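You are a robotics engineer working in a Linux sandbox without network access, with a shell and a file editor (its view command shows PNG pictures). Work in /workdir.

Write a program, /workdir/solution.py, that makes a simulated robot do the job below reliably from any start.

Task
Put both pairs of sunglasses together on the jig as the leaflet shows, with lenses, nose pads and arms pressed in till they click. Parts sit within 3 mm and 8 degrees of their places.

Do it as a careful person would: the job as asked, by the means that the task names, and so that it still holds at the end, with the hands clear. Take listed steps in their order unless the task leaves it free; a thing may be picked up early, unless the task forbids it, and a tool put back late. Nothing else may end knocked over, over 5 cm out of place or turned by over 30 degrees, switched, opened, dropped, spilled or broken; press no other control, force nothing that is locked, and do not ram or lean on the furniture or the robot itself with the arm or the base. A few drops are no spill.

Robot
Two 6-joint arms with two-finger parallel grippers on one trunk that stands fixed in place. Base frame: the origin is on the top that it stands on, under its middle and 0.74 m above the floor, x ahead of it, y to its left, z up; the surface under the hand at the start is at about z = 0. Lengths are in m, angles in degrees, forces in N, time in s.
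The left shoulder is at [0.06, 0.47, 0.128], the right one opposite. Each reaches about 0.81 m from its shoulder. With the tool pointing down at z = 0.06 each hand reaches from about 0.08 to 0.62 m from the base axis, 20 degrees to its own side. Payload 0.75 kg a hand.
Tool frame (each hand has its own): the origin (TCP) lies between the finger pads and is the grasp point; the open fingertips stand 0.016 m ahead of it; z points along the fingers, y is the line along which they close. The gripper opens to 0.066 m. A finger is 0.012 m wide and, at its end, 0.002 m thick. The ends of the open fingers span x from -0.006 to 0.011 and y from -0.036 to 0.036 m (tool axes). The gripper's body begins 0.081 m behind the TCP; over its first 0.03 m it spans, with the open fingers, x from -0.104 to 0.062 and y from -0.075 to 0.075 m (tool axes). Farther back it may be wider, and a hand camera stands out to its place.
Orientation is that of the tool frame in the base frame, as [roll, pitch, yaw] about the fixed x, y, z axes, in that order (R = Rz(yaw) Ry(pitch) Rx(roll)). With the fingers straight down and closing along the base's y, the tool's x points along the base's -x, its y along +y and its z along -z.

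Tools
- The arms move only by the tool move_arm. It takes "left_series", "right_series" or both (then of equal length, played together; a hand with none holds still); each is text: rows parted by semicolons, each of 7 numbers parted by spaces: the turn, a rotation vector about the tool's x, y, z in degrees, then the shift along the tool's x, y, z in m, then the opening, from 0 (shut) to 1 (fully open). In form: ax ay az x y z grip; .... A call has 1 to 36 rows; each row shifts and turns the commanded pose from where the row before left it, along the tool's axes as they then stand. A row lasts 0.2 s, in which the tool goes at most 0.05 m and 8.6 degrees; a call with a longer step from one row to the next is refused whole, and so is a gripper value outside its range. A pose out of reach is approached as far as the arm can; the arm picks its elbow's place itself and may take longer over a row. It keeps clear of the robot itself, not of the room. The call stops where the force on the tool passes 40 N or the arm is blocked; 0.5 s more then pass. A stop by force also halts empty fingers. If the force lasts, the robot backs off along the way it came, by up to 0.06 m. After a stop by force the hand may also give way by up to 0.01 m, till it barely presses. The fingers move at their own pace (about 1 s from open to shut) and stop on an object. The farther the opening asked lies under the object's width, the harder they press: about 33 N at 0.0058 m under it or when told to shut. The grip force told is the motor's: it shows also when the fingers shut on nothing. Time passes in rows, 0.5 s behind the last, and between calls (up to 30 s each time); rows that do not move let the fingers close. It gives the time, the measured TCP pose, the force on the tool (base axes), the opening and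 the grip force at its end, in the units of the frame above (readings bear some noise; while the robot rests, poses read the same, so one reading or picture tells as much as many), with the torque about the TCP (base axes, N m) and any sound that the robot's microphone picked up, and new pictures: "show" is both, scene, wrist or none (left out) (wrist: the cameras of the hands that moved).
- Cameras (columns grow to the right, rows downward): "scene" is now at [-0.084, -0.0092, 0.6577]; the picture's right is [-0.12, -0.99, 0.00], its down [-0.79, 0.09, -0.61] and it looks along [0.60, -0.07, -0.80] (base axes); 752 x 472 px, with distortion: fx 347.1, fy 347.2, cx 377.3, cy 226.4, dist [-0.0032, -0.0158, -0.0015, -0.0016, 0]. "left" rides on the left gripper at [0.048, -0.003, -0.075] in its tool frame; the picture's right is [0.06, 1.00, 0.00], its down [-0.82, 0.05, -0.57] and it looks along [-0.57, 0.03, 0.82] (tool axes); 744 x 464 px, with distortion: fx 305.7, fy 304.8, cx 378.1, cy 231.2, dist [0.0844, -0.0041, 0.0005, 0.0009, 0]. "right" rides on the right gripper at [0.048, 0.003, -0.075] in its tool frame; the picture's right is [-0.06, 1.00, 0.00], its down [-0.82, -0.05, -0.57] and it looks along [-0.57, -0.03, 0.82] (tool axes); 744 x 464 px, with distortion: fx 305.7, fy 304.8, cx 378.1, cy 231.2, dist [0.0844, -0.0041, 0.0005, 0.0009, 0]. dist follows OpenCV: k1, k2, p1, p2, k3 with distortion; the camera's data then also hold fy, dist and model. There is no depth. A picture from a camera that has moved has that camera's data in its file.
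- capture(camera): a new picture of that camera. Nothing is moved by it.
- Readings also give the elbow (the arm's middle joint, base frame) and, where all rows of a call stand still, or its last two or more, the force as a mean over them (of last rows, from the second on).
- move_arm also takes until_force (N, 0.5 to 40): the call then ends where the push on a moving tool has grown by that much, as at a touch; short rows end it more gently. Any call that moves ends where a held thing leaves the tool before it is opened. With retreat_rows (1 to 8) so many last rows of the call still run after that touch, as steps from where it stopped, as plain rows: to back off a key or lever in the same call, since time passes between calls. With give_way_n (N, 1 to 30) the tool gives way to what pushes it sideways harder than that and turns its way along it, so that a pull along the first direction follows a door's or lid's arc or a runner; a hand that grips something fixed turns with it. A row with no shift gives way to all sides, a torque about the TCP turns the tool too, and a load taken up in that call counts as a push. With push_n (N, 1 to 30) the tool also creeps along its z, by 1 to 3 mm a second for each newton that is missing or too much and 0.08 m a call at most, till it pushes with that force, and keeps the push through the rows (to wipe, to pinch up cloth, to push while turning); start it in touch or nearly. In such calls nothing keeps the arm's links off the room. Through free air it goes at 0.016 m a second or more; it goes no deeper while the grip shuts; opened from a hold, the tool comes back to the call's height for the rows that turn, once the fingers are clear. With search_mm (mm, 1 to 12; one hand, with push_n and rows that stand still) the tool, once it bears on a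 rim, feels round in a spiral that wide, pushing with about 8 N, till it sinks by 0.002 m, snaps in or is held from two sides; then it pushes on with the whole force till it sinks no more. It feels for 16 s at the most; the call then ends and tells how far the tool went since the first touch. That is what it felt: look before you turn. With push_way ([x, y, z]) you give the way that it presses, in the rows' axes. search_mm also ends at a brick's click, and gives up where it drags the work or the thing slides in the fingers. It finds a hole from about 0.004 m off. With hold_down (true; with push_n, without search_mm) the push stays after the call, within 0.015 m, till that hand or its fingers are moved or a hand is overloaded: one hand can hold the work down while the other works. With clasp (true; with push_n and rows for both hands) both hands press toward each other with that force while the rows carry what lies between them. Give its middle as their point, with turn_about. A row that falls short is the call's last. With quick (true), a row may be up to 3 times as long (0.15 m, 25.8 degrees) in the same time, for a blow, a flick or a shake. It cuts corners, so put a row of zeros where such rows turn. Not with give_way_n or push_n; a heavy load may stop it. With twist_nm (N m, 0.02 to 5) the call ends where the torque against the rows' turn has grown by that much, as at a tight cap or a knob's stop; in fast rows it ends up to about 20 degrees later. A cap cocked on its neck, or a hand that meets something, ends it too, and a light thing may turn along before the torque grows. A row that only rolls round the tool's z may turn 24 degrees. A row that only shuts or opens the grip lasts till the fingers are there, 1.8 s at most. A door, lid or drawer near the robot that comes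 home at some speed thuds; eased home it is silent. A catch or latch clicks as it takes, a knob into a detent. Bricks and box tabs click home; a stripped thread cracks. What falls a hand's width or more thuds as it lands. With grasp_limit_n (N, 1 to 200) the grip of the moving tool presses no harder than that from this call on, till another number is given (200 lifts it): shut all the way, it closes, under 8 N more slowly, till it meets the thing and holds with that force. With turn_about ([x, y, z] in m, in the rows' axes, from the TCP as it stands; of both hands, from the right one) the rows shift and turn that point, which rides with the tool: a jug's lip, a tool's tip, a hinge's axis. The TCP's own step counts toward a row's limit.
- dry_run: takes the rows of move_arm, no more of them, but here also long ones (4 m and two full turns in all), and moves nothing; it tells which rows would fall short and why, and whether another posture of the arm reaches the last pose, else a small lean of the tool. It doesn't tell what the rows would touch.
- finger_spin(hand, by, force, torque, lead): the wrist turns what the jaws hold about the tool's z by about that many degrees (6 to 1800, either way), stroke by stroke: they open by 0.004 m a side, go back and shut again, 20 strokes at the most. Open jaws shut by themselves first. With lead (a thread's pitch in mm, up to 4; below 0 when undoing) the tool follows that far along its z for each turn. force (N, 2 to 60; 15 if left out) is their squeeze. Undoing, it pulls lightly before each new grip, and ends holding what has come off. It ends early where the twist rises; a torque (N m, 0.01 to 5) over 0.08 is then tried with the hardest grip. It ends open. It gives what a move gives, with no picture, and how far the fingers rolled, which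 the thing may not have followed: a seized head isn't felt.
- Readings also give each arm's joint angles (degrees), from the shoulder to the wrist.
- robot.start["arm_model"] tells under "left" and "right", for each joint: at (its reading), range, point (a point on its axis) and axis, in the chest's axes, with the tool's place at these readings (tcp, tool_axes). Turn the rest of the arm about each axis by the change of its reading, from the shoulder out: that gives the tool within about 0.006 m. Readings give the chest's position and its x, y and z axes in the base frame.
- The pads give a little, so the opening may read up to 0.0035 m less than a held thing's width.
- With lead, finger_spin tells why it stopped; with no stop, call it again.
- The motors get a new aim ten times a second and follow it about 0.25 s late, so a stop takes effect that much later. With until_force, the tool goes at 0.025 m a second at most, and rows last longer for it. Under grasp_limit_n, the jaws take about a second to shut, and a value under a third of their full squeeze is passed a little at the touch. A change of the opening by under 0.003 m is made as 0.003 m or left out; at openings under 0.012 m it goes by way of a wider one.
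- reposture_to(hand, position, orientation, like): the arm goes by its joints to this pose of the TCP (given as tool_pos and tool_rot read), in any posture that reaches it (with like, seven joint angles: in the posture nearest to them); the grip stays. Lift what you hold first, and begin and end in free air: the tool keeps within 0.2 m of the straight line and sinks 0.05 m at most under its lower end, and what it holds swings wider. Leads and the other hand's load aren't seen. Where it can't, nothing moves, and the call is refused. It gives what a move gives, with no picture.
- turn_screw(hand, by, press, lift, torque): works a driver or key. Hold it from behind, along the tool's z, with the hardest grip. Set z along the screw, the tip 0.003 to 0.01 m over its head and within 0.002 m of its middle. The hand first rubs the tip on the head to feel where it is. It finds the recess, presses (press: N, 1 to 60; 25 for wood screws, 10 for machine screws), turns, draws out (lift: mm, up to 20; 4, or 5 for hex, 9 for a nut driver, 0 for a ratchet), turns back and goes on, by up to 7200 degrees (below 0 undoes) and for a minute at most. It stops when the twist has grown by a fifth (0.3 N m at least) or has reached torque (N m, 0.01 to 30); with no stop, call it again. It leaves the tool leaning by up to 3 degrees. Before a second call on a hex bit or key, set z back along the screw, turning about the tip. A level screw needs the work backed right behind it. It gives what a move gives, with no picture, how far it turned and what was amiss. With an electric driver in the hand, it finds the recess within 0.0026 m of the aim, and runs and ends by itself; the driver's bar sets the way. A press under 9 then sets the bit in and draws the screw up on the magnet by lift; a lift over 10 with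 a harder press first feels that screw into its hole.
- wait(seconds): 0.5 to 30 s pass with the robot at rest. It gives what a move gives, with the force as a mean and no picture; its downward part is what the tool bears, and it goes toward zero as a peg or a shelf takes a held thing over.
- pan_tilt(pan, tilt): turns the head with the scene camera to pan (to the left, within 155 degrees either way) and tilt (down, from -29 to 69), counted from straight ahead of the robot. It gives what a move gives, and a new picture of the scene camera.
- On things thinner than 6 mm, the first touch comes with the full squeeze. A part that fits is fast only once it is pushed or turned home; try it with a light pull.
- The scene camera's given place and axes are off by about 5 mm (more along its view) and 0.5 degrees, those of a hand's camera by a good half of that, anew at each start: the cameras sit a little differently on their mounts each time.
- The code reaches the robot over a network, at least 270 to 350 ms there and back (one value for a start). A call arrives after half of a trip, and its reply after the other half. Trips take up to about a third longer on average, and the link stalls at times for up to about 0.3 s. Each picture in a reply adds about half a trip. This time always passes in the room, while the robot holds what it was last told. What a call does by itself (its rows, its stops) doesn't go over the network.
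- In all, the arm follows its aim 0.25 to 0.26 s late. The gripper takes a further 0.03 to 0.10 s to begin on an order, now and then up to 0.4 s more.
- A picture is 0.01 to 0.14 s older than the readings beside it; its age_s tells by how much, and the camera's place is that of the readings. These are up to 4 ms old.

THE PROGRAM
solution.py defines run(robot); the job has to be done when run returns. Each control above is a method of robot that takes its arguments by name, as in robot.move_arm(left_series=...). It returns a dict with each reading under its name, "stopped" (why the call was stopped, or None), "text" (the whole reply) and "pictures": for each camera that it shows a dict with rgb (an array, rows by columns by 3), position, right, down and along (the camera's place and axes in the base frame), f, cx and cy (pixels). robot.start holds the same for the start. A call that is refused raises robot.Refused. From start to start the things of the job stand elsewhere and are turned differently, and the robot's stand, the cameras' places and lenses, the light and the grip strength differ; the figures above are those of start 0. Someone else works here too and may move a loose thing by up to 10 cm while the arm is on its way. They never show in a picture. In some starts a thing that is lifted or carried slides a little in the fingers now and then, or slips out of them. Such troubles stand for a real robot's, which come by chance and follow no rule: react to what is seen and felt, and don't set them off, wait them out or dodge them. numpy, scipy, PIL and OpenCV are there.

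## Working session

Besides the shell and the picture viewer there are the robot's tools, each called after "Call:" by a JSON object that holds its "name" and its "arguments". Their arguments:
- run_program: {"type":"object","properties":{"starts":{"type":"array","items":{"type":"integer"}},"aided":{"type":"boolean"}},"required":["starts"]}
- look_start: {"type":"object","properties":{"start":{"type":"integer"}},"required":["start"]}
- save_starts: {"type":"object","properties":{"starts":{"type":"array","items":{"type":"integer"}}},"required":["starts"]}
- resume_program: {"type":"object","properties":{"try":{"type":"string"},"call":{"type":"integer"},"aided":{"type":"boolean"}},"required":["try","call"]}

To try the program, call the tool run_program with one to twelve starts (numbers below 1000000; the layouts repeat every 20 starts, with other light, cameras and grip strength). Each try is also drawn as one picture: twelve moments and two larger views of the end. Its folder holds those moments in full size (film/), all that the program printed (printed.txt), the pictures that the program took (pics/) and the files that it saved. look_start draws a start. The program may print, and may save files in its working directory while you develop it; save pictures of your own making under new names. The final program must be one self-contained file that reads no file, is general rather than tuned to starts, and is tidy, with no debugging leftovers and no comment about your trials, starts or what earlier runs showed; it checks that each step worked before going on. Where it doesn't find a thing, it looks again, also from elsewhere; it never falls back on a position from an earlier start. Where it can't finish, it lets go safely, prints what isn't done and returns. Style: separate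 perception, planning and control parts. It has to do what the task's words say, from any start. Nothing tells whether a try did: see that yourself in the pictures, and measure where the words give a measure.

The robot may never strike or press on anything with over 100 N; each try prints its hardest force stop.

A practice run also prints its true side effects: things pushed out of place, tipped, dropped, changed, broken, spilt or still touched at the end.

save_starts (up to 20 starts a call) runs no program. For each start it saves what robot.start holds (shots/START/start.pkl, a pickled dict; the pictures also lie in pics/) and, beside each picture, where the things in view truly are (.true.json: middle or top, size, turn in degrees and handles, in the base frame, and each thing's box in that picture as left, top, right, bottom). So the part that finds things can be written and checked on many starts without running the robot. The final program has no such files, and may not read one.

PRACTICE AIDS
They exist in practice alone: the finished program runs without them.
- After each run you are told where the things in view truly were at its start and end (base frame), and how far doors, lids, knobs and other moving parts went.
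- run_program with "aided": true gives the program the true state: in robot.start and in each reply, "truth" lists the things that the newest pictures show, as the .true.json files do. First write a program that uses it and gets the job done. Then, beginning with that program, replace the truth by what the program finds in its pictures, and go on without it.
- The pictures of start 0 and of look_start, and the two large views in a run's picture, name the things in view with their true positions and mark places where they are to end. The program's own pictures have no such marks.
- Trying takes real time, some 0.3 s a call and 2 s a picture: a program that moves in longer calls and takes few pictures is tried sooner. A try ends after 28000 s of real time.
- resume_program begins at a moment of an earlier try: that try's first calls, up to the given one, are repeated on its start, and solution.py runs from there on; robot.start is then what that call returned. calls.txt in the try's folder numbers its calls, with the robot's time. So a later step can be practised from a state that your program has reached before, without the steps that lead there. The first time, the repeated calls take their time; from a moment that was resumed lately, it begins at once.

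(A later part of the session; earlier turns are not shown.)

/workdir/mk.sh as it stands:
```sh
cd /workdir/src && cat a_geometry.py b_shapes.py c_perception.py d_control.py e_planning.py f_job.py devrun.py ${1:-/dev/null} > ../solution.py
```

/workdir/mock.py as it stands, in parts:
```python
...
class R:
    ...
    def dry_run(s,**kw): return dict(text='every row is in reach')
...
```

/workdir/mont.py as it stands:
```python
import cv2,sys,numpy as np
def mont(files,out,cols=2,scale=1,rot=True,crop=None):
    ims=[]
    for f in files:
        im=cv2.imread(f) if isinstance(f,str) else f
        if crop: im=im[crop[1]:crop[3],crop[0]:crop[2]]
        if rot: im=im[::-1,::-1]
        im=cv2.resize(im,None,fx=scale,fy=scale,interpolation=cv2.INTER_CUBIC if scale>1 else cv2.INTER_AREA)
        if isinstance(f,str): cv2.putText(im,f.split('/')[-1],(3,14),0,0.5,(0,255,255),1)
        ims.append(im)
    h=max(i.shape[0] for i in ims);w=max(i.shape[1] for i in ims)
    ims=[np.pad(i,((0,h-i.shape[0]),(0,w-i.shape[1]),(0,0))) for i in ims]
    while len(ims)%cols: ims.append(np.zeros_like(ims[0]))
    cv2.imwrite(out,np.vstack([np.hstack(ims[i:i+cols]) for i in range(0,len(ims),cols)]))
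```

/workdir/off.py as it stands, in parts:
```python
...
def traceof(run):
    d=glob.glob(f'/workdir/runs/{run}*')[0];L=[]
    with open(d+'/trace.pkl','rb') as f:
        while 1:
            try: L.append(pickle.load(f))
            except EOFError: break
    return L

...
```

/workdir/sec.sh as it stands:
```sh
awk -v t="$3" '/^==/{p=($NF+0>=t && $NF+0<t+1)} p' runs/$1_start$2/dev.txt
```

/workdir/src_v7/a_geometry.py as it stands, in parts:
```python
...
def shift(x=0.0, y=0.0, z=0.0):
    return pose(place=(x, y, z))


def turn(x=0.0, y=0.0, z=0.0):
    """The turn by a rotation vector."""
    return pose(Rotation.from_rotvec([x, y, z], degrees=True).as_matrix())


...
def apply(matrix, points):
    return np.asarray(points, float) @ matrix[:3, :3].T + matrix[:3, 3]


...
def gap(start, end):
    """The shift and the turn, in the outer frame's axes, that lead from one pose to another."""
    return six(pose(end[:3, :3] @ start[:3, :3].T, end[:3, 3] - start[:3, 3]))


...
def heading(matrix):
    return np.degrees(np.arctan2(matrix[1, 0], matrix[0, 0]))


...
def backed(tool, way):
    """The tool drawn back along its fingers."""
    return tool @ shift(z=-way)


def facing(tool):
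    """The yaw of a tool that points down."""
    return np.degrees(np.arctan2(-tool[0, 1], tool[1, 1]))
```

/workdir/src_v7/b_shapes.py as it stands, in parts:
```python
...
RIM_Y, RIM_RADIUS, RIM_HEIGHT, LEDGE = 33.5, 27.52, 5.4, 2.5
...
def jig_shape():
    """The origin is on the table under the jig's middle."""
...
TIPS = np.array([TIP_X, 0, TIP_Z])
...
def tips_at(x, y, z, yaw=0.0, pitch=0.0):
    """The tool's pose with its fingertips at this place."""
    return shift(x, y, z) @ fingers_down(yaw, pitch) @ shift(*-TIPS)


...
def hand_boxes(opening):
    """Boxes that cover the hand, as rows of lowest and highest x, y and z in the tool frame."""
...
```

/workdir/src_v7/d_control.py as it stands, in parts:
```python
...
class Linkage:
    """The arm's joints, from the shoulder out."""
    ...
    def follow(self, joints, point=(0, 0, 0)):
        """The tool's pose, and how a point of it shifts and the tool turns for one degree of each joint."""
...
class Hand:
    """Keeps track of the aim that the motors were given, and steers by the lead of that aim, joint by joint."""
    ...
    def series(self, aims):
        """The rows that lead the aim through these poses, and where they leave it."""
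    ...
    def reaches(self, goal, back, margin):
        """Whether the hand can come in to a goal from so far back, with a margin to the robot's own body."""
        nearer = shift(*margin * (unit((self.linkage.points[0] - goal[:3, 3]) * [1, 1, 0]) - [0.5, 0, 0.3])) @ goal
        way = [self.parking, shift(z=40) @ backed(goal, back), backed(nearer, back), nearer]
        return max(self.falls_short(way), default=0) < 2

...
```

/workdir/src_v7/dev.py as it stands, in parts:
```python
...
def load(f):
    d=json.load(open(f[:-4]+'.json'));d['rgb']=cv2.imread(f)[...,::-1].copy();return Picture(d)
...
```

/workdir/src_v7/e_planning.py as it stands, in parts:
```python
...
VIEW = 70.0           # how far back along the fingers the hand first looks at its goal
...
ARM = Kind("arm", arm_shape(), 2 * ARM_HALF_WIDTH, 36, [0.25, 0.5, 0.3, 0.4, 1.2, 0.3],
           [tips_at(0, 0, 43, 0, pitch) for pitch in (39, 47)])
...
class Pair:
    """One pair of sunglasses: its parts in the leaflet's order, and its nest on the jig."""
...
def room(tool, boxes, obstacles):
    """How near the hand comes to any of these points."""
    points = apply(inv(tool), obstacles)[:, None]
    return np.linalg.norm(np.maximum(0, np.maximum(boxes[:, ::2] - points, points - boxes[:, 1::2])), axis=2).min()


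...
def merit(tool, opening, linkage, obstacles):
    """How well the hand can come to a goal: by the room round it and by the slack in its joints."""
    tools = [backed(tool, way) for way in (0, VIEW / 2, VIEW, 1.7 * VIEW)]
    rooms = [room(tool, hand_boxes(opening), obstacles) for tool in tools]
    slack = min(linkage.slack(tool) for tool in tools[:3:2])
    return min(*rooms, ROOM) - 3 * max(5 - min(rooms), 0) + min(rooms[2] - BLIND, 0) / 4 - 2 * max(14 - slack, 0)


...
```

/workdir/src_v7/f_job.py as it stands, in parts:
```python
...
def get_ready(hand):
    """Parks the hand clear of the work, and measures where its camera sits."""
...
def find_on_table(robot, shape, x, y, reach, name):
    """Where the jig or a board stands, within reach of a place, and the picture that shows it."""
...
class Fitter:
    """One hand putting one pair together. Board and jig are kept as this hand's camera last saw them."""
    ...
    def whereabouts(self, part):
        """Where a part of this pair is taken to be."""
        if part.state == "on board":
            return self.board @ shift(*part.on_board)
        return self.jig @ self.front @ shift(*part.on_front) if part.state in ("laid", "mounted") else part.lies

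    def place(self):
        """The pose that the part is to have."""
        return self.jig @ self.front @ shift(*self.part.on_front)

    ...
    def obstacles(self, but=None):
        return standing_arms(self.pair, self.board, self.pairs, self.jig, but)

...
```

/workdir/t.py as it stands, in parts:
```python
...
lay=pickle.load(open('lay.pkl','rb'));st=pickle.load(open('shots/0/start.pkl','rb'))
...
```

View /workdir/pics/a.png

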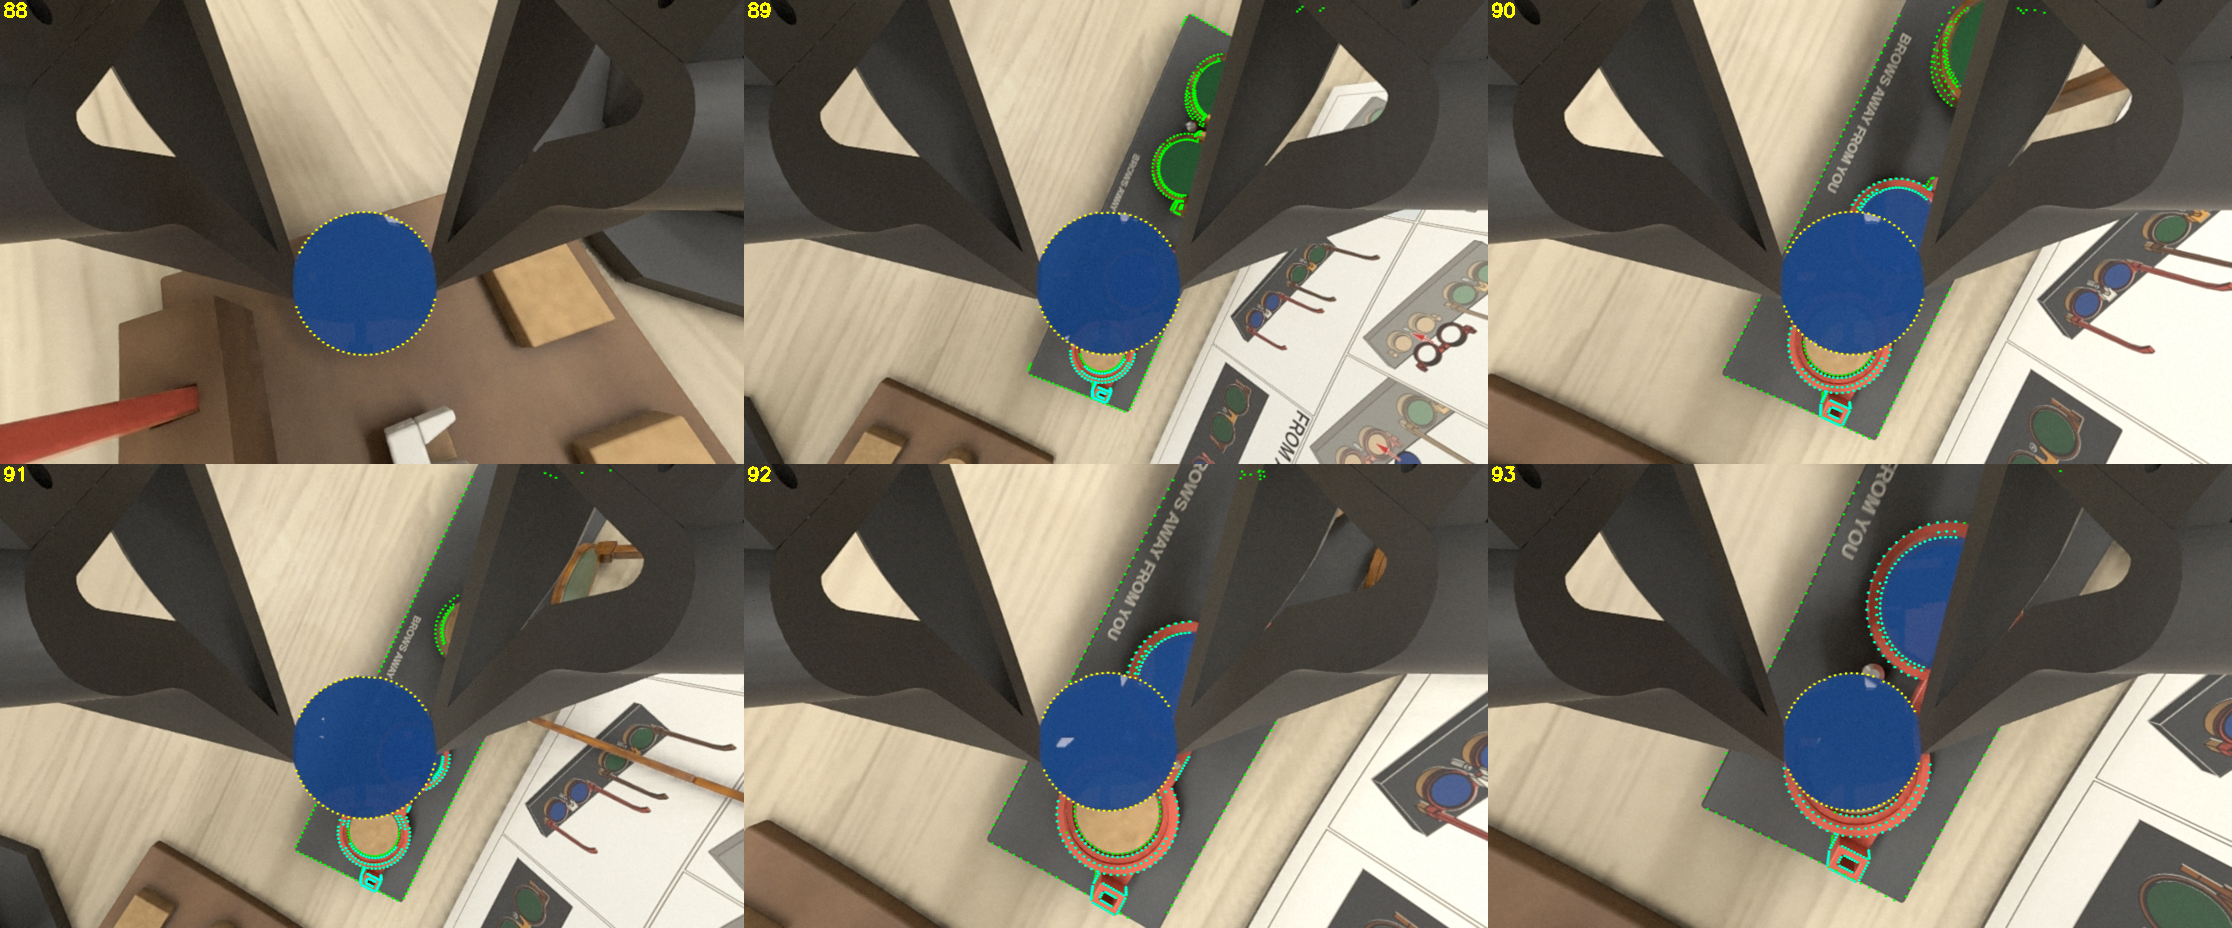

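```bash
cd /workdir && sh sec.sh 045 104 9 | cut -c1-420 | tail -22; echo;  sh sec.sh 045 109 1155 | cut -c1-200 | head -90
```

```text
   SLID 0.47919049356398813 190 0.8957405943839591 369 [-0.18  0.1  -2.87  5.    0.04 -0.36]
   39 held   0.90 369 [-0. -0.  0.  0. -0.  0.]
   39 jig    0.56  61 [-7.13  7.13 -1.78 -0.43  1.38  0.87]
!! 549.6 None ['right hand out of reach, approached as far as the arm can: row 5 (row 5: the arm would meet the other arm; short by 0.016 m and 2.0 degrees)']
coral front: a pose is out of reach
!! 550.5 None ['right hand out of reach, approached as far as the arm can: row 1 (row 1: the arm would meet the other arm; short by 0.005 m and 1.0 degrees)']
coral front: a pose is out of reach
!! 551.6 None ['right hand out of reach, approached as far as the arm can: row 1 (row 1: the arm would meet the other arm; short by 0.004 m and 1.0 degrees)']
coral front: a pose is out of reach
!! 552.6 None ['right hand out of reach, approached as far as the arm can: row 1 (row 1: the arm would meet the other arm; short by 0.004 m and 1.0 degrees)']
coral front: a pose is out of reach
!! 553.6 None ['right hand out of reach, approached as far as the arm can: row 1 (row 1: the arm would meet the other arm; short by 0.004 m and 1.0 degrees)']
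coral front: a pose is out of reach
!! 554.6 None ['right hand out of reach, approached as far as the arm can: row 1 (row 1: the arm would meet the other arm; short by 0.005 m and 1.0 degrees)']
!! 555.6 None ['right hand out of reach, approached as far as the arm can: row 1 (row 1: the arm would meet the other arm; short by 0.004 m and 1.0 degrees)']
!! 556.7 None ['right hand out of reach, approached as far as the arm can: row 1 (row 1: the arm would meet the other arm; short by 0.004 m and 1.0 degrees)']
!! 558.1 None ['right hand out of reach, approached as far as the arm can: row 1 (row 1: the arm would meet the other arm; short by 0.005 m and 1.0 degrees)']
!! 559.1 None ['right hand out of reach, approached as far as the arm can: row 1 (row 1: the arm would meet the other arm; short by 0.004 m and 1.0 degrees)']
!! 560.4 None ['right hand out of reach, approached as far as the arm can: row 1 (row 1: the arm would meet the other arm; short by 0.005 m and 1.0 degrees)']
!! 561.4 None ['right hand out of reach, approached as far as the arm can: row 1 (row 1: the arm would meet the other arm; short by 0.004 m and 1.0 degrees)']
!! 562.7 None ['right hand out of reach, approached as far as the arm can: row 1 (row 1: the arm would meet the other arm; short by 0.005 m and 1.0 degrees)']
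!! 563.7 None ['right hand out of reach, approached as far as the arm can: row 1 (row 1: the arm would meet the other arm; short by 0.005 m and 1.0 degrees)']

== coral arm [13.05 65.55  3.55] 1155.0
   margin 20 merit 11.9 [ -6.65   0.    57.56   0.   141.     0.  ]
   99 board  0.98 372 [-3.6   1.26 -3.7   0.1  -0.49  0.61]
   99 part   0.95 140 [-0.04  0.24  0.09  0.2   0.53 -0.97]
   slide [1.74 3.96 2.03] [-0.21  0.34 -0.65]
  100 board  0.82 260 [ 1.06 -1.69  0.92 -0.18  0.06 -0.25]
  100 part   0.85 113 [ 0.21  0.03  0.07  0.22  0.22 -2.86]
   slide [0.62 0.93 1.09] [-0.05  0.19  0.1 ]
   settle 0 0s [-0.41 -0.86] 1.09 [-0.61  0.36 -2.59] [-0.02 -0.45]
   slide [0.46 2.44 1.94] [-0.2   0.15 -0.13]
   settle 3 9s [-2.53  8.09] 1.42 [0.17 0.14 1.68] [ 0.28 -0.38]
  101 board  0.88 218 [ 0.84 -2.4   1.07 -0.42  0.03 -0.43]
  101 part   0.98  77 [-0.02  0.01 -0.05 -0.07  0.05 -0.89]
   settle 13 35s [-0.84  8.34] -2.16 [ 0.39 -0.14  1.11] [ 0.36 -0.64]
   grip 4.0 [  2.34 -15.72   0.34   1.66   0.09   1.51] [-0.18 -0.24  0.01 -0.11 -0.01  0.23]
   slide [1.05 4.55 1.48] [-0.04  0.23 -2.63]
   slide [ 6.94 -2.1   5.26] [-1.11  1.63 -0.39]
   SLID 0.7552590620950506 86 0.9139620229732688 111 [-5.26  0.26  0.76  0.27  8.37 -0.64]
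  102 held   0.91 111 [ 0. -0. -0.  0.  0.  0.]
  102 rack   0.49  73 [ 7.15 17.14 58.04  3.48  1.76 -2.01]
   -> held 1228.5
  103 held   0.94 113 [ 0.13  0.16 -0.1   0.1  -0.21 -0.41]
  103 jig    0.64 881 [ 1.16 -4.09  0.68  1.09 -1.44 -0.16]
  103 front  0.74 436 [-0.42  0.36  0.27 -0.08 -0.02 -0.05]
   slide [-6.54  1.5  -1.04] [ 0.48 -0.26 -0.8 ]
  104 held   0.85 102 [ 0.08  0.07 -0.09  0.04 -0.18 -0.31]
  104 jig    0.69 602 [-1.29  2.12  0.53  0.01  1.3   0.02]
  104 front  0.76 331 [-0.62  0.44  0.44  0.13  0.02  0.05]
   slide [-5.28  3.31 -0.05] [ 0.03 -0.03 -0.87]
  105 held   0.89 107 [ 0.51  0.09 -0.27  0.03 -0.99 -0.45]
  105 jig    0.71 365 [-0.64  1.2   0.48 -0.25  1.45 -0.62]
  105 front  0.86 215 [-0.26  0.13  0.17  0.12 -0.08  0.49]
   slide [-4.1   2.97  0.25] [ 0.09  0.13 -1.2 ]
   settle 4 9s [2.38 0.23] 2.29 [ 0.43 -0.29 -0.46] [ 1.5  -1.94]
  106 held   0.88 106 [-0.56  0.2  -0.11  0.12  0.28 -0.31]
  106 jig    0.66 372 [-0.27  0.11 -0.38 -0.09 -0.11  0.15]
  106 front  0.85 231 [-0.33  0.21  0.22  0.2  -0.03  0.45]
  106 socket 0.78  34 [-0.6   0.06 -0.1   0.   -0.   -0.  ]
   miss [2.45 0.38] 2.96
   settle 9 29s [ 3.08 -1.8 ] 1.05 [-0.25 -0.18 -0.64] [ 1.5 -2. ]
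  107 held   0.80  96 [-1.1   0.2  -0.12  0.12  0.63 -0.28]
  107 jig    0.65 367 [ 0.37 -0.7  -0.06  0.4  -1.33  0.76]
  107 front  0.81 223 [-0.9   0.66  0.6   0.09  0.03  0.17]
  107 socket 0.85  36 [-0.21  0.05 -0.04 -0.   -0.   -0.  ]
   miss [ 3.38 -2.27] 0.68
   settle 9 28s [ 1.37 -1.7 ] 1.04 [-0.36 -0.1  -0.36] [ 1.5  -1.99]
  108 held   0.85 102 [-0.09  0.14 -0.1   0.08 -0.05 -0.24]
  108 jig    0.69 369 [ 0.7   0.58  0.15  0.09 -0.03 -0.02]
  108 front  0.85 234 [-0.93  0.74  0.66  0.08  0.1   0.15]
  108 socket 0.84  38 [-0.35  0.01 -0.05 -0.   -0.   -0.  ]
   miss [ 0.93 -1.2 ] 0.99
   settle 9 22s [ 1.51 -1.14] 1.27 [-0.11 -0.09 -0.38] [ 1.5  -1.99]
  109 held   0.89 108 [-0.13  0.15 -0.1   0.08 -0.03 -0.24]
  109 jig    0.67 363 [-0.29 -0.42  0.15 -0.   -0.01  0.05]
  109 front  0.83 218 [-0.97  0.74  0.65  0.06  0.08  0.1 ]
  109 socket 0.90  37 [-0.3   0.03 -0.04 -0.   -0.   -0.  ]
   miss [ 1.25 -1.61] 1.36
   settle 9 27s [1.31 0.96] 0.38 [ 0.14  0.05 -0.39] [ 1.5 -2. ]
  110 held   0.87 105 [-0.23  0.17 -0.11  0.1   0.04 -0.3 ]
  110 jig    0.66 377 [ 0.07  0.36 -0.05 -0.37  1.08 -0.85]
  110 front  0.83 234 [-0.52  0.29  0.3   0.15 -0.04  0.45]
  110 socket 0.82  37 [-0.61 -0.04 -0.12 -0.   -0.    0.  ]
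   miss [1.71 0.84] 0.92
   settle 9 32s [ 1.6  -1.41] 1.77 [-0.43 -0.02 -0.2 ] [ 1.49 -1.9 ]
   sink [6.66 5.44 4.22 4.22 4.24]
   off [-7.35  4.13  7.22]
   push 3 [-7.36  4.34  7.12] [ 0.63 -1.11  3.82]
   push 5 [-7.57  4.53  7.11] [ 0.64 -1.77  4.12]
  111 held   0.84  97 [ 2.39 -0.37 -0.22 -0.51 -2.4  -0.2 ]
  111 jig    0.63 425 [ 0.02 -0.62 -0.03  0.2  -0.91  0.96]
  111 front  0.76 243 [-0.89  0.74  0.59 -0.12  0.08  0.76]
  111 socket 0.81  35 [-0.29 -0.   -0.1  -0.   -0.    0.  ]
   off seen [-4.15  4.26  7.03]
   settle 4 13s [ 2.41 -2.4 ] 1.56 [-0.39 -0.2  -0.1 ] [ 1.46 -1.92]
  112 held   0.88 106 [-0.29  0.05 -0.12 -0.04  0.01 -0.22]
  112 jig    0.64 396 [-0.52  0.32 -0.36  0.07 -0.04  0.12]
  112 front  0.78 221 [-0.95  0.68  0.57  0.04  0.11  0.93]
  112 socket 0.83  33 [-0.35  0.08 -0.09 -0.   -0.   -0.  ]
   felt 0.66
   miss [ 3.61 -2.25] 2.09
   settle 9 27s [ 2.26 -1.31] 0.53 [-0.31 -0.15 -0.65] [ 1.5 -2. ]
  113 held   0.85 102 [-0.79  0.18 -0.06  0.12  0.48 -0.28]
  113 jig    0.65 394 [ 1.36 -0.36 -0.31  0.14 -0.06  0.  ]
  113 front  0.81 226 [-1.18  0.78  0.66  0.03  0.1   0.95]
  113 socket 0.85  35 [-0.38  0.01 -0.1  -0.   -0.   -0.  ]
   felt 0.30
   miss [ 3.42 -1.87] 0.70
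   settle 9 35s [ 1.34 -0.74] 1.21 [-0.5  -0.68 -0.14] [ 1.5 -2. ]
  114 held   0.93 114 [ 0.13  0.15 -0.08  0.09 -0.23 -0.28]
  114 jig    0.63 365 [ 0.37  0.54 -0.22  0.14 -0.    0.19]
```

```bash
cd /workdir && cat > tr2.py <<'EOF'
exec(open('off.py').read())
np.set_printoptions(precision=2,suppress=True,linewidth=220,floatmode='fixed')
T=traceof(sys.argv[1]);last=None;side=sys.argv[4] if len(sys.argv)>4 else None
for e in T:
    if float(sys.argv[2])<e['t']<float(sys.argv[3]) and side in(None,e['side']):
        print('%.0f'%e['t'],apply(e['pose'],TIPS).round(1),'j',e['joints'][[0,1,3,4,5,6]].round(1).tolist(),'lead',e['lead'],'str',e['strain'],'F',e['force'].round(0).astype(int),'rest',e['rest'][1:3])
EOF
python tr2.py 045_start109 1154 1200 right | cut -c1-230; python tr2.py 045_start109 1226 1275 right | cut -c1-230
```

```text
1155 [ 304.00 -191.40   62.00] j [60.5, 4.2, 118.4, -27.5, 52.2, 79.7] lead [-1.74  3.11  1.13 -0.90 -4.70  0.04] str [ 0.21 -1.01 -0.52] F [ 1  1 -4] rest [-0.01  0.15]
1161 [ 318.90 -376.10  120.10] j [19.0, -36.4, 148.2, 2.2, 31.1, 0.1] lead [  88.85   25.39   -9.40 -128.98   -5.14  197.63] str [-0.05 -0.08  0.62] F [2 1 2] rest [0.15 0.05]
1162 [ 318.70 -376.40  119.60] j [18.8, -36.4, 148.3, 2.6, 31.1, -0.3] lead [-0.39 -0.13 -0.18 -0.39  0.20 -0.14] str [-0.05 -0.25  0.51] F [3 2 1] rest [ 0.02 -0.60]
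1164 [ 354.90 -360.40   71.50] j [20.1, -21.0, 149.9, 2.2, 11.9, 1.0] lead [ -1.30 -17.04  -0.01  -0.96  18.98  -0.40] str [-0.00  0.40  0.52] F [0 0 3] rest [ 0.05 -0.62]
1166 [ 354.70 -360.10   71.10] j [20.0, -20.9, 150.1, 3.0, 11.6, 0.5] lead [-0.33  0.32  0.06 -2.44  0.38  1.76] str [-0.05  0.40  0.50] F [0 0 3] rest [-0.01 -0.47]
1168 [ 360.10 -362.80   64.90] j [18.7, -18.8, 150.1, 7.9, 9.5, -5.3] lead [ 0.93 -1.71  0.03 -9.41  2.44  9.61] str [-0.09  0.51  0.31] F [-2  0  3] rest [-0.03 -0.46]
1171 [ 369.90 -358.20   52.90] j [18.9, -14.4, 149.5, 16.0, 5.4, -13.4] lead [ -0.57  -3.99   0.62 -13.48   3.70  12.92] str [-0.04  0.43 -0.43] F [-4 -1  1] rest [-0.02 -0.45]
1172 [ 371.20 -358.60   52.00] j [18.9, -14.0, 149.4, 13.7, 5.0, -10.7] lead [-0.52  0.20 -0.52  1.60  0.22 -2.78] str [ 0.12  0.42 -0.45] F [-4 -2  1] rest [ 0.04 -0.35]
1174 [ 372.50 -369.40   49.90] j [18.8, -13.9, 149.4, -15.9, 5.8, 21.5] lead [ 1.81  0.58 -1.07 -0.41  0.34 -0.48] str [ 0.12 -0.48 -0.55] F [ 0 -1 -4] rest [ 0.08 -0.43]
1178 [ 374.00 -370.10   51.20] j [19.1, -14.0, 149.1, -21.5, 6.3, 27.1] lead [  1.87   0.23  -0.71 -18.24   1.74  19.78] str [ 0.09  0.04 -0.33] F [-1 -1 -1] rest [ 0.25 -0.43]
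1180 [ 373.20 -368.30   51.20] j [19.4, -14.0, 149.1, -20.8, 6.3, 26.5] lead [  1.47   0.34  -0.55 -19.75   1.75  21.12] str [ 0.02 -0.02  0.02] F [0 0 0] rest [ 0.26 -0.37]
1181 [ 373.20 -368.30   51.20] j [19.4, -14.0, 149.1, -20.8, 6.3, 26.5] lead [  1.56   0.31  -0.40 -15.73   1.72  16.96] str [-0.02 -0.02 -0.10] F [0 0 0] rest [ 0.28 -0.38]
1183 [ 372.60 -369.20   48.80] j [18.5, -13.7, 149.3, -10.5, 5.7, 13.5] lead [  2.60  -0.06  -0.57 -34.01   1.89  38.15] str [-0.08  0.41  0.43] F [0 1 3] rest [ 0.29 -0.36]
1185 [ 373.00 -367.20   50.00] j [18.4, -13.7, 149.2, -4.9, 5.6, 9.4] lead [  1.21   0.71  -0.07 -25.00   1.03  24.83] str [ 0.02 -0.65 -0.55] F [ 1  0 -4] rest [ 0.28 -0.43]
1187 [ 374.20 -368.30   50.80] j [18.5, -13.7, 149.1, -8.9, 5.5, 12.0] lead [  1.39  -0.07  -0.75 -19.16   1.25  21.85] str [ 0.03  0.10 -0.25] F [-1 -1  0] rest [ 0.35 -0.39]
1188 [ 372.00 -368.40   48.90] j [18.6, -13.7, 149.5, -9.5, 5.5, 12.7] lead [  1.30   0.39  -1.02 -21.71   1.30  22.86] str [ 0.04 -0.38  0.46] F [ 4  1 -1] rest [ 0.34 -0.40]
1190 [ 371.60 -366.80   49.30] j [18.5, -13.8, 149.3, -2.4, 5.6, 5.4] lead [  1.45   0.38  -0.24 -28.57   0.83  30.04] str [ 0.01 -0.40 -0.58] F [-1  0 -3] rest [ 0.44 -0.51]
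1192 [ 374.00 -368.60   50.60] j [18.2, -13.8, 149.2, -6.2, 5.4, 8.9] lead [  1.60   0.43  -0.84 -22.59   1.25  24.06] str [ 0.01  0.38 -0.39] F [-3 -1  1] rest [ 0.55 -0.48]
1194 [ 374.50 -369.10   50.80] j [18.2, -13.8, 149.2, -7.2, 5.3, 10.4] lead [  1.68   0.52  -0.92 -28.10   1.45  29.33] str [ 0.05  0.11 -0.11] F [-1 -1  0] rest [ 0.45 -0.49]
1196 [ 373.50 -370.40   49.70] j [18.2, -13.8, 149.4, -10.4, 5.3, 13.5] lead [  1.61   0.46  -0.69 -24.45   1.50  25.84] str [0.02 0.02 0.43] F [2 0 1] rest [ 0.41 -0.47]
1227 [ 380.60 -383.30  103.50] j [12.8, -23.0, 145.7, 13.5, 15.3, -12.5] lead [  2.46   7.01   5.95  -1.34 -10.90   2.35] str [ 0.14 -0.76 -0.77] F [ 1 -1 -5] rest [ 0.01 -0.54]
1228 [ 380.70 -383.30  104.00] j [12.9, -23.0, 145.7, 13.3, 15.4, -12.4] lead [  1.93  -0.12  -0.90 -10.30   0.39  11.53] str [-0.00 -0.75 -0.71] F [ 1  0 -5] rest [ 0.27 -0.36]
1233 [ 253.20 -131.00  106.00] j [83.6, 6.5, 116.5, -53.6, 64.8, 112.4] lead [-28.87 -46.85  60.69 -14.29 -40.80 -12.81] str [ 0.00  0.34 -0.58] F [ 0 -4  0] rest [ 0.36 -0.31]
1234 [ 253.30 -130.70  105.70] j [83.6, 6.7, 116.4, -53.6, 64.9, 112.4] lead [-1.08  2.14 -3.25  1.85  0.99 -1.68] str [ 0.07  0.39 -0.63] F [ 0 -5  0] rest [ 1.50 -2.00]
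1240 [ 288.50 -127.80   97.00] j [77.9, 9.2, 114.8, -55.5, 60.8, 110.3] lead [ 4.63 -0.55 -1.47  3.85  5.17  0.26] str [-0.17  0.63 -0.46] F [-2 -5  1] rest [ 1.50 -2.00]
1241 [ 288.60 -127.30   97.10] j [77.9, 9.2, 114.8, -55.5, 60.7, 110.3] lead [-0.89  2.03 -2.70  1.41  0.44 -1.44] str [-0.13  0.51 -0.45] F [-1 -4  1] rest [ 1.47 -2.00]
1246 [ 312.40 -125.30   92.70] j [73.8, 10.4, 113.4, -55.6, 57.2, 107.9] lead [ 3.32  0.74 -1.21  1.40  4.07  1.10] str [-0.20  0.57 -0.53] F [-2 -5  0] rest [ 1.48 -2.00]
1247 [ 312.50 -125.00   92.70] j [73.8, 10.5, 113.3, -55.6, 57.2, 107.9] lead [-0.85  2.00 -2.58  1.57  0.58 -1.70] str [-0.13  0.55 -0.47] F [-2 -4  1] rest [ 1.48 -2.00]
1252 [ 314.90 -124.40   87.30] j [72.7, 11.0, 112.7, -53.4, 55.9, 105.3] lead [ 0.33  1.56 -2.01 -0.54  1.94  0.82] str [ 0.02  0.57 -0.49] F [-1 -5  1] rest [ 1.48 -2.00]
1253 [ 315.20 -124.20   85.10] j [72.6, 11.3, 112.5, -53.1, 55.9, 105.0] lead [-0.67  1.80 -2.58  1.67  0.82 -1.19] str [-0.07  0.58 -0.08] F [-1 -2  1] rest [ 1.50 -2.00]
1255 [ 317.00 -124.90   84.80] j [72.2, 11.3, 112.5, -52.9, 55.7, 104.8] lead [-0.25  2.07 -2.20  1.49  1.08 -0.93] str [-0.16 -0.32 -0.06] F [ 0  1 -1] rest [ 1.50 -2.00]
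1257 [ 317.40 -125.10   84.90] j [72.2, 11.3, 112.6, -53.1, 55.6, 105.0] lead [-0.57  1.52 -2.38  1.65  1.12 -1.11] str [ 0.06 -0.23  0.41] F [1 3 0] rest [ 1.50 -2.00]
1259 [ 316.10 -126.80   83.10] j [72.2, 11.2, 112.8, -52.9, 55.7, 104.8] lead [-0.78  1.51 -2.33  1.45  1.00 -1.01] str [-0.02 -0.25  0.39] F [1 3 0] rest [ 1.50 -2.00]
1261 [ 316.80 -126.80   85.30] j [72.2, 11.2, 112.5, -52.8, 56.2, 105.0] lead [-0.76  1.56 -1.61  1.39  0.51 -1.17] str [ 0.09 -0.22 -0.61] F [ 0 -3 -2] rest [ 1.50 -2.00]
1262 [ 316.90 -126.60   85.50] j [72.2, 11.2, 112.4, -52.8, 56.2, 105.0] lead [-0.78  1.57 -2.30  1.35  0.48 -1.10] str [ 0.09 -0.15 -0.56] F [ 0 -3 -1] rest [ 1.50 -1.94]
1266 [ 313.30 -125.60   83.10] j [73.3, 11.2, 113.8, -55.2, 55.8, 107.9] lead [-1.86  1.45 -3.57  3.76  0.75 -4.02] str [-0.07  0.55  0.52] F [0 1 2] rest [ 1.50 -1.89]
1268 [ 313.40 -125.70   83.10] j [73.3, 11.2, 113.8, -55.3, 55.9, 107.9] lead [-0.47  2.42 -2.21  1.47  0.90 -1.02] str [ 0.07  0.27 -0.43] F [-1 -3  0] rest [ 1.50 -2.00]
1269 [ 314.30 -125.40   84.20] j [73.3, 11.3, 113.5, -55.3, 56.1, 108.0] lead [-0.81  2.10 -2.42  1.53  0.57 -1.20] str [ 0.01  0.43 -0.63] F [-1 -5  0] rest [ 1.50 -2.00]
1271 [ 314.30 -125.20   82.90] j [73.3, 11.5, 113.4, -55.3, 56.1, 108.2] lead [-1.02  1.88 -2.35  1.49  0.65 -1.33] str [-0.01  0.54 -0.56] F [-2 -5  0] rest [ 1.50 -1.94]
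```

```bash
cd /workdir && cat t.py | head -30; python - <<'EOF'
import pickle
st=pickle.load(open('/workdir/shots/0/start.pkl','rb'))
print(st['arm_model']['right']['range'])
L=pickle.load(open('/workdir/lay.pkl','rb'));print(type(L),len(L)); k=list(L)[0] if isinstance(L,dict) else 0;print(type(L[k]),str(L[k])[:400])
EOF
```

```text
import sys,time
for _f in ['a_geometry','b_shapes','c_perception','d_control','e_planning','dev']: exec(open(f'/workdir/src/{_f}.py').read())
msg=[]
say=lambda *a:msg.append(a)
lay=pickle.load(open('lay.pkl','rb'));st=pickle.load(open('shots/0/start.pkl','rb'))
LK={s:Linkage(st,s) for s in('left','right')}
def hb(kind,held):
    p=apply(held,np.vstack(kind.shape.hulls()));return np.vstack([hand_boxes(kind.width),np.c_[p.min(0),p.max(0)].ravel()])
def way(a,b,bx,L,ob):
    msg.clear();c=[a]+next(plan_ways(a,b,bx,L,ob))
    r=min(room(moved(p,s*gap(p,q)),bx,ob) for p,q in list(zip(c,c[1:]))[1:] for s in np.linspace(0,1,25)) if len(c)>2 else -1
    return 'r%d z%d%s'%(min(r,99),max(p[2,3] for p in c),'(%s)'%msg[0][1] if msg else '')
for k in map(int,sys.argv[1:]):
    t0=time.time();jig,*bs=[shift(*m[:2,3])@turn(z=heading(m)) for m in lay[k]]
    pairs=[Pair('t',0,1),Pair('c',0,-1)]
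    print('layout',k)
    for pair,b,s in zip(pairs,bs,LK):
        cur=b@tips_at(-50,0,190);L=LK[s];out=[]
        for part in pair.parts:
            kind=part.kind;src=b@shift(*part.on_board);tg=jig@shift(*pair.nest+part.on_front);ob=lambda but=None:standing_arms(pair,b,pairs,jig,but)
            g,tk,ld=plan_grasps(part,src,tg,L,ob(part))[0];m=msg[-1][1][0]
            bx=hand_boxes(kind.opening);goal=src@tk@g;f=standoff(goal,70,bx,ob())
            w1=way(cur,backed(goal,f),bx,L,ob())
            part.state='held';bx=hb(kind,inv(g));cur=backed(shift(z=42 if kind is ARM else 14)@goal,10 if kind is ARM else 45)
            goal=tg@ld@g
            if kind is ARM: f2=0;v=tg@shift(-50,0,30)@g
            else: f2=standoff(goal,55,bx,ob());v=backed(goal,f2)
            w2=way(cur,v,bx,L,ob());part.state='mounted';cur=backed(goal,50 if kind is ARM else 30)
            out.append('%s m%d y%d/%d f%d %s f%d %s'%(kind.name[0],m,facing(tk@g),facing(ld@g),f,w1,f2,w2))
        print('   '+' | '.join(out))
[[-175.0, 175.0], [-104.0, 70.0], [0.0, 0.0], [2.0, 178.0], [-175.0, 175.0], [-105.0, 126.0], [-175.0, 175.0]]
<class 'dict'> 20
<class 'list'> [array([[ 9.99992542e-01,  3.35070963e-03, -1.92039683e-03,
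         3.51481422e+02],
       [-3.36520735e-03,  9.99965484e-01, -7.59649017e-03,
         5.42389138e+00],
       [ 1.89487691e-03,  7.60289605e-03,  9.99969302e-01,
         2.45001564e+00],
       [ 0.00000000e+00,  0.00000000e+00,  0.00000000e+00,
         1.00000000e+00]]), array([[ 9.99433929e-01, -3.15114165e-02, -1.17835174e-02
```

```bash
cd /workdir && cat > t4.py <<'EOF'
import sys,time
for _f in ['a_geometry','b_shapes','c_perception','d_control','e_planning','dev']: exec(open(f'/workdir/src/{_f}.py').read())
lay=pickle.load(open('lay.pkl','rb'));st=pickle.load(open('shots/0/start.pkl','rb'))
LK={s:Linkage(st,s) for s in('left','right')}
def ik(L,goal):
    x, y = goal[:2, 3] - L.points[0, :2];base = np.degrees(np.arctan2(y, x))
    joints = np.array([base * L.axes[0, 2], 10, 80, 0, 90, (base - facing(goal)) * L.axes[0, 2]])
    for _ in range(60):
        tool, J = L.follow(joints);c = np.linalg.solve(J.T@J+1e-4*np.eye(6), J.T@gap(tool, goal))
        if np.abs(c).max() < .1: break
        joints = joints + c / max(np.abs(c).max() / 10, 1)
    return joints
if __name__=='__main__':
  for k in range(20):
    jig,*bs=[shift(*m[:2,3])@turn(z=heading(m)) for m in lay[k]]
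    pairs=[Pair('t',0,0,1),Pair('c',0,0,-1)];out=[]
    for pair,b,s in zip(pairs,bs,LK):
        for part in pair.parts[4:]:
            src=b@shift(*part.on_board);tg=jig@shift(*pair.nest+part.on_front)
            out.append('%s %3.0f %3.0f/%3.0f'%(s[0],ik(LK[s],src@tips_at(0,0,43,0,39))[4],ik(LK[s],src@tips_at(0,0,55,0,25))[4],ik(LK[s],tg@tips_at(0,0,43,0,39))[4]))
        part=pair.parts[3];out.append('pad %3.0f'%ik(LK[s],b@shift(*part.on_board)@tips_at(0,0,4.5,0,16))[4])
    print(k,' | '.join(out))
  for z,p in [(43,39),(43,35),(50,30),(55,25),(60,20),(60,25),(65,15),(70,10),(65,20),(55,30)]:
    t=tips_at(0,0,z,0,p);pts=ARM.shape.points
    print(z,p,'room open %.1f'%room(t,hand_boxes(36),pts),'body only %.1f'%room(t,hand_boxes(36)[:5],pts),'back26 %.1f'%room(backed(t,26),hand_boxes(36)[:5],pts))
EOF
python t4.py
```

```text
0 l  37  42/ 60 | l  30  37/ 47 | pad  39 | r  39  43/ 61 | r  32  38/ 48 | pad  39
1 l  38  41/ 54 | l  29  37/ 42 | pad  38 | r  50  51/ 70 | r  46  47/ 53 | pad  45
2 l  29  38/ 60 | l  20  34/ 47 | pad  36 | r  37  42/ 61 | r  30  37/ 47 | pad  39
3 l  44  47/ 61 | l  39  42/ 48 | pad  42 | r  16  32/ 59 | r   8  31/ 46 | pad  33
4 l  54  53/ 81 | l  52  50/ 66 | pad  46 | r  13  31/ 61 | r   7  30/ 57 | pad  32
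5 l  44  49/ 66 | l  38  44/ 51 | pad  45 | r  38  42/ 55 | r  30  37/ 43 | pad  38
6 l  27  40/ 75 | l  19  35/ 56 | pad  39 | r  11  31/ 51 | r  20  35/ 39 | pad  34
7 l  50  49/ 59 | l  47  47/ 46 | pad  44 | r  25  36/ 61 | r  15  32/ 48 | pad  34
8 l  59  60/ 74 | l  54  54/ 55 | pad  53 | r  29  37/ 51 | r  17  33/ 39 | pad  35
9 l  54  53/ 77 | l  50  50/ 59 | pad  47 | r   6  30/ 54 | r  15  32/ 44 | pad  32
10 l  20  36/ 61 | l  12  33/ 48 | pad  36 | r  20  33/ 61 | r   9  30/ 48 | pad  33
11 l  16  32/ 49 | l  25  36/ 37 | pad  35 | r  40  45/ 80 | r  34  40/ 58 | pad  40
12 l  58  56/ 79 | l  55  53/ 63 | pad  49 | r  10  31/ 57 | r  22  34/ 50 | pad  33
13 l  13  32/ 60 | l   6  30/ 47 | pad  32 | r  44  45/ 61 | r  39  42/ 48 | pad  41
14 l  47  50/ 77 | l  41  44/ 57 | pad  45 | r  27  36/ 50 | r  14  33/ 39 | pad  35
15 l  53  52/ 69 | l  50  49/ 55 | pad  46 | r  22  34/ 57 | r  10  31/ 47 | pad  34
16 l  28  38/ 59 | l  19  34/ 48 | pad  37 | r  40  43/ 68 | r  34  39/ 55 | pad  39
17 l  38  42/ 62 | l  31  37/ 50 | pad  38 | r  44  47/ 63 | r  38  42/ 51 | pad  42
18 l  37  45/ 66 | l  30  40/ 51 | pad  42 | r   8  30/ 55 | r  11  31/ 43 | pad  32
19 l  54  53/ 69 | l  52  50/ 55 | pad  46 | r   6  30/ 58 | r  13  31/ 49 | pad  32
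43 39 room open 10.9 body only 10.9 back26 32.5
43 35 room open 4.1 body only 4.1 back26 28.8
50 30 room open 6.2 body only 6.2 back26 32.2
55 25 room open 9.3 body only 9.3 back26 34.4
60 20 room open 13.4 body only 13.4 back26 28.7
60 25 room open 13.8 body only 13.8 back26 34.7
65 15 room open 13.4 body only 13.4 back26 27.1
70 10 room open 6.7 body only 6.7 back26 29.9
65 20 room open 15.5 body only 18.1 back26 30.7
55 30 room open 10.5 body only 10.5 back26 36.5
```

```bash
cd /workdir && grep -n "coral front" -A3 runs/045_start114/dev.txt | head; grep -n "board\|jig" runs/045_start114/dev.txt | head -5; tail -8 runs/045_start114/dev.txt; cat > src/exp.py <<'EOF'

def run(robot):
    pairs = [Pair("tortoiseshell", "green", "orange", 1), Pair("coral", "blue", "white", -1)]
    hands = [Hand(robot, "left"), Hand(robot, "right")]
    for hand in hands: get_ready(hand)
    jig, _ = find_on_table(robot, jig_shape(), 300, 0, 240, "jig")
    board = find_on_table(robot, pairs[0].board(), 300, -330, 270, "board")[0]
    for p in pairs[0].parts: p.state='mounted'
    F=Fitter(hands[1],pairs[1],pairs,board,jig);F.part=part=pairs[1].parts[0];h=F.hand
    src=F.whereabouts(part);tg=F.place();ob=F.obstacles(part)
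    for rim in (1,-1):
      for yaw in (-125,-110,-90,-70,-55,55,70,90,110,125):
        out=[]
        for pitch in (-25,-15,-5,5,15,25,35):
            g=tips_at(0,rim*RIM_Y,-5,yaw,pitch)
            m=[next((m for m in (20,10,0) if h.reaches(w@g,VIEW,m)),-1) for w in (src,)]
            out.append('%2d %3.0f %3.0f'%(*m,merit(src@g,65,h.linkage,ob),merit(tg@g,62,h.linkage,ob)))
        print(rim,'%4d'%yaw,' | '.join(out))
    for yaw,pitch in ((-90,-5),(-60,-5),(90,-5)):
        g=src@tips_at(0,RIM_Y,-5,yaw,pitch);print(robot.dry_run(**h.series([h.parking,shift(z=40)@backed(g,70),backed(g,70),g])[0])['text'][:500])
EOF
sh mk.sh exp.py
```

```text
383:== coral front [0. 0. 0.] 9.9
384-   69 jig    0.78 614 [ -3.12 -18.69  -3.17  -1.41   3.28  -2.18]
385-   70 board  0.92 922 [-14.66  -2.45   3.     0.29   3.75  -1.51]
386-   slide [ 0.18 -3.3  -1.12] [-0.03  0.41  1.  ]
3:  jig 0.73 [348.06 -94.24  -0.51   0.19  -0.24   0.16]
4:  board 0.78 [274.01 210.19  -3.05   0.33  -1.01   3.27]
5:  board 0.81 [ 260.07 -433.42   -4.92    0.12   -1.     -8.14]
8:    1 jig    0.88 393 [ -7.85 -19.25   7.93  -1.58  -1.7   -5.11]
9:    2 board  0.86 937 [  4.81 -20.8    7.83  -1.58  -1.87  -5.42]
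!! 886.9 None ['heard: snap']
   push 20 [-1.46  0.55 -0.76] [-1.26  1.31 15.73]
   slide [ 0.55  0.72 -6.15] [-1.17 -0.04  0.34]
   -> mounted 892.2
== coral front [0. 0. 0.] 9.9
   69 jig    0.78 614 [ -3.12 -18.69  -3.17  -1.41   3.28  -2.18]
   70 board  0.92 922 [-14.66  -2.45   3.     0.29   3.75  -1.51]
   slide [ 0.18 -3.3  -1.12] [-0.03  0.41  1.  ]
```

Call:
{"name": "run_program", "arguments": {"starts": [114], "aided": true}}

```text
start 114: the program ran to its end; ended at 154 s after 404 calls; force stops 0; side effects: none; picture: runs/046_start114/film.png
truly, at the start (base frame, m): tortoiseshell sunglasses front middle [0.22, 0.2, 0.026], turned -87.0 degrees; coral sunglasses front middle [0.205, -0.429, 0.026], turned -98.0 degrees; green lens middle [0.28, 0.254, 0.023], turned -87.0 degrees; green lens middle [0.286, 0.154, 0.023], turned -87.0 degrees; orange nose pad middle [0.282, 0.204, 0.025], turned -87.0 degrees; tortoiseshell sunglasses arm middle [0.325, 0.241, 0.08], turned -87.0 degrees; tortoiseshell sunglasses arm middle [0.329, 0.171, 0.08], turned -87.0 degrees; blue lens middle [0.275, -0.388, 0.023], turned -98.0 degrees; blue lens middle [0.26, -0.487, 0.023], turned -98.0 degrees; white nose pad middle [0.267, -0.438, 0.025], turned -98.0 degrees; coral sunglasses arm middle [0.316, -0.41, 0.08], turned -98.0 degrees; coral sunglasses arm middle [0.306, -0.479, 0.08], turned -98.0 degrees; tortoiseshell parts board middle [0.275, 0.203, 0.022], turned -87.0 degrees; sunglasses jig middle [0.35, -0.1, 0.018], turned -90.0 degrees; leaflet middle [0.569, -0.207, 0.133], turned -92.0 degrees; coral parts board middle [0.259, -0.437, 0.022], turned -98.0 degrees
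truly, at the end (base frame, m): tortoiseshell sunglasses front middle [0.22, 0.2, 0.026], turned -87.0 degrees; coral sunglasses front middle [0.205, -0.429, 0.026], turned -98.0 degrees; green lens middle [0.28, 0.254, 0.023], turned -87.0 degrees; green lens middle [0.286, 0.154, 0.023], turned -87.0 degrees; orange nose pad middle [0.282, 0.204, 0.025], turned -87.0 degrees; tortoiseshell sunglasses arm middle [0.325, 0.241, 0.08], turned -87.0 degrees; tortoiseshell sunglasses arm middle [0.329, 0.171, 0.08], turned -87.0 degrees; blue lens middle [0.275, -0.388, 0.023], turned -98.0 degrees; blue lens middle [0.26, -0.487, 0.023], turned -98.0 degrees; white nose pad middle [0.267, -0.438, 0.025], turned -98.0 degrees; coral sunglasses arm middle [0.316, -0.41, 0.08], turned -98.0 degrees; coral sunglasses arm middle [0.306, -0.479, 0.08], turned -98.0 degrees; coral parts board middle [0.259, -0.437, 0.022], turned -98.0 degrees; tortoiseshell parts board middle [0.275, 0.203, 0.022], turned -87.0 degrees; leaflet middle [0.569, -0.207, 0.133], turned -92.0 degrees; sunglasses jig middle [0.35, -0.1, 0.018], turned -90.0 degrees
  11 -24 | 20   4 -26 | 20   3 -53
1  -90 -1  15  16 | -1  16  16 | -1  16  15 | -1  16 -22 |  0  16 -22 | 10  16 -22 | 10  16 -27
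1  -70 -1 -21  16 | -1  12  16 | -1  12  15 | -1  16 -22 | -1  16 -22 |  0  16 -22 |  0  16 -22
1  -55 -1 -16  16 | -1 -14  16 | -1   9  15 | -1  16  11 | -1  16 -22 | -1  16 -22 | -1  16 -22
1   55 20 -17 -22 | 20 -17 -22 | 20  12   0 | 10  16   5 | -1  16   9 | -1   6  16 | -1  -5  16
1   70 20  12 -22 | 20  11 -22 | 10  11 -17 | -1  16 -15 | -1  16 -15 | -1  11  13 | -1   3  16
1   90 10  16 -22 |  0  16 -21 | -1  16 -15 | -1  16 -15 | -1  16 -15 | -1  15  16 | -1  15  16
1  110  0  16 -22 | -1  16 -22 | -1  16 -16 | -1  12 -15 | -1  12 -15 | -1   4  15 | -1 -22  16
1  125 -1  16 -22 | -1  16 -22 | -1  16   2 | -1  16  -4 | -1 -14  -4 | -1 -14  13 | -1 -22  16
-1 -125 -1   7  16 | -1  12  16 | -1  16   8 | -1  16   3 | -1 -14  -1 | -1 -16  -5 |  0 -33 -39
-1 -110 -1  14  12 | -1  16  16 | -1  16  16 | -1  12  16 | -1  12  16 | -1   4  15 | -1 -24 -22
-1  -90 -1  16  14 | -1  16  16 | -1  16  16 | -1  16  16 | -1  16  16 | -1  15  -2 | -1  15 -22
-1  -70 -1  12  16 | -1  11  16 | -1  11  16 | -1  16  16 | -1  16  16 | -1  16  15 | -1  16 -18
-1  -55 -1 -17  16 | -1 -17  16 | -1  12  16 | -1  16  16 | -1  16  16 | -1  16  14 | -1  16 -22
-1   55  0 -16   6 | -1 -14  16 | -1   9  16 | -1  16  16 | -1  14  16 | -1   8  16 | -1   4  16
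-1   70 -1 -21   3 | -1  12   5 | -1  12  16 | -1  16  16 | -1  16  16 | -1  14  16 | -1  14  16
-1   90 -1  15 -22 | -1  16 -21 | -1  16  14 | -1  16  16 | -1  16  16 | -1  16  16 | -1  16  16
-1  110 -1  16   3 | -1  16   3 | -1  16  14 | -1  11  16 | -1  11  16 | -1  11  16 | -1  16  16
-1  125 -1  16   9 | -1  16  16 | -1  16  16 | -1  16  16 | -1 -17  16 | -1 -17  16 | -1 -13  16
right hand would fall short: row 4 (row 4: the arm would meet the robot's body; short by 0.041 m and 0.0 degrees; no clear posture reaches the last pose from here; it does with the tool turned by [4.0, 30.0, 3.0] degrees about the base axes)
right hand would fall short: row 4 (row 4: the arm would meet the robot's body; short by 0.03 m and 0.0 degrees; no clear posture reaches the last pose from here; it does with the tool turned by [-6.0, 14.0, 1.0] degrees about the base axes)
right hand would fall short: row 4 (row 4: the arm would meet the robot's body; short by 0.011 m and 0.0 degrees; no clear posture reaches the last pose from here; it does with the tool turned by [-15.0, 2.0, 0.0] degrees about the base axes)
```

```bash
cd /workdir && head -12 runs/046_start114/printed.txt
```

```text
1 -125 -1   3   6 | -1  15  -3 | -1  16  -7 | 10  10 -16 | 20 -32 -49 | 20 -38 -49 | 20 -38 -110
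1 -110 -1  10  16 | -1  16  16 | -1  16  15 |  0  11 -20 | 10  11 -24 | 20   4 -26 | 20   3 -53
1  -90 -1  15  16 | -1  16  16 | -1  16  15 | -1  16 -22 |  0  16 -22 | 10  16 -22 | 10  16 -27
1  -70 -1 -21  16 | -1  12  16 | -1  12  15 | -1  16 -22 | -1  16 -22 |  0  16 -22 |  0  16 -22
1  -55 -1 -16  16 | -1 -14  16 | -1   9  15 | -1  16  11 | -1  16 -22 | -1  16 -22 | -1  16 -22
1   55 20 -17 -22 | 20 -17 -22 | 20  12   0 | 10  16   5 | -1  16   9 | -1   6  16 | -1  -5  16
1   70 20  12 -22 | 20  11 -22 | 10  11 -17 | -1  16 -15 | -1  16 -15 | -1  11  13 | -1   3  16
1   90 10  16 -22 |  0  16 -21 | -1  16 -15 | -1  16 -15 | -1  16 -15 | -1  15  16 | -1  15  16
1  110  0  16 -22 | -1  16 -22 | -1  16 -16 | -1  12 -15 | -1  12 -15 | -1   4  15 | -1 -22  16
1  125 -1  16 -22 | -1  16 -22 | -1  16   2 | -1  16  -4 | -1 -14  -4 | -1 -14  13 | -1 -22  16
-1 -125 -1   7  16 | -1  12  16 | -1  16   8 | -1  16   3 | -1 -14  -1 | -1 -16  -5 |  0 -33 -39
-1 -110 -1  14  12 | -1  16  16 | -1  16  16 | -1  12  16 | -1  12  16 | -1   4  15 | -1 -24 -22
```

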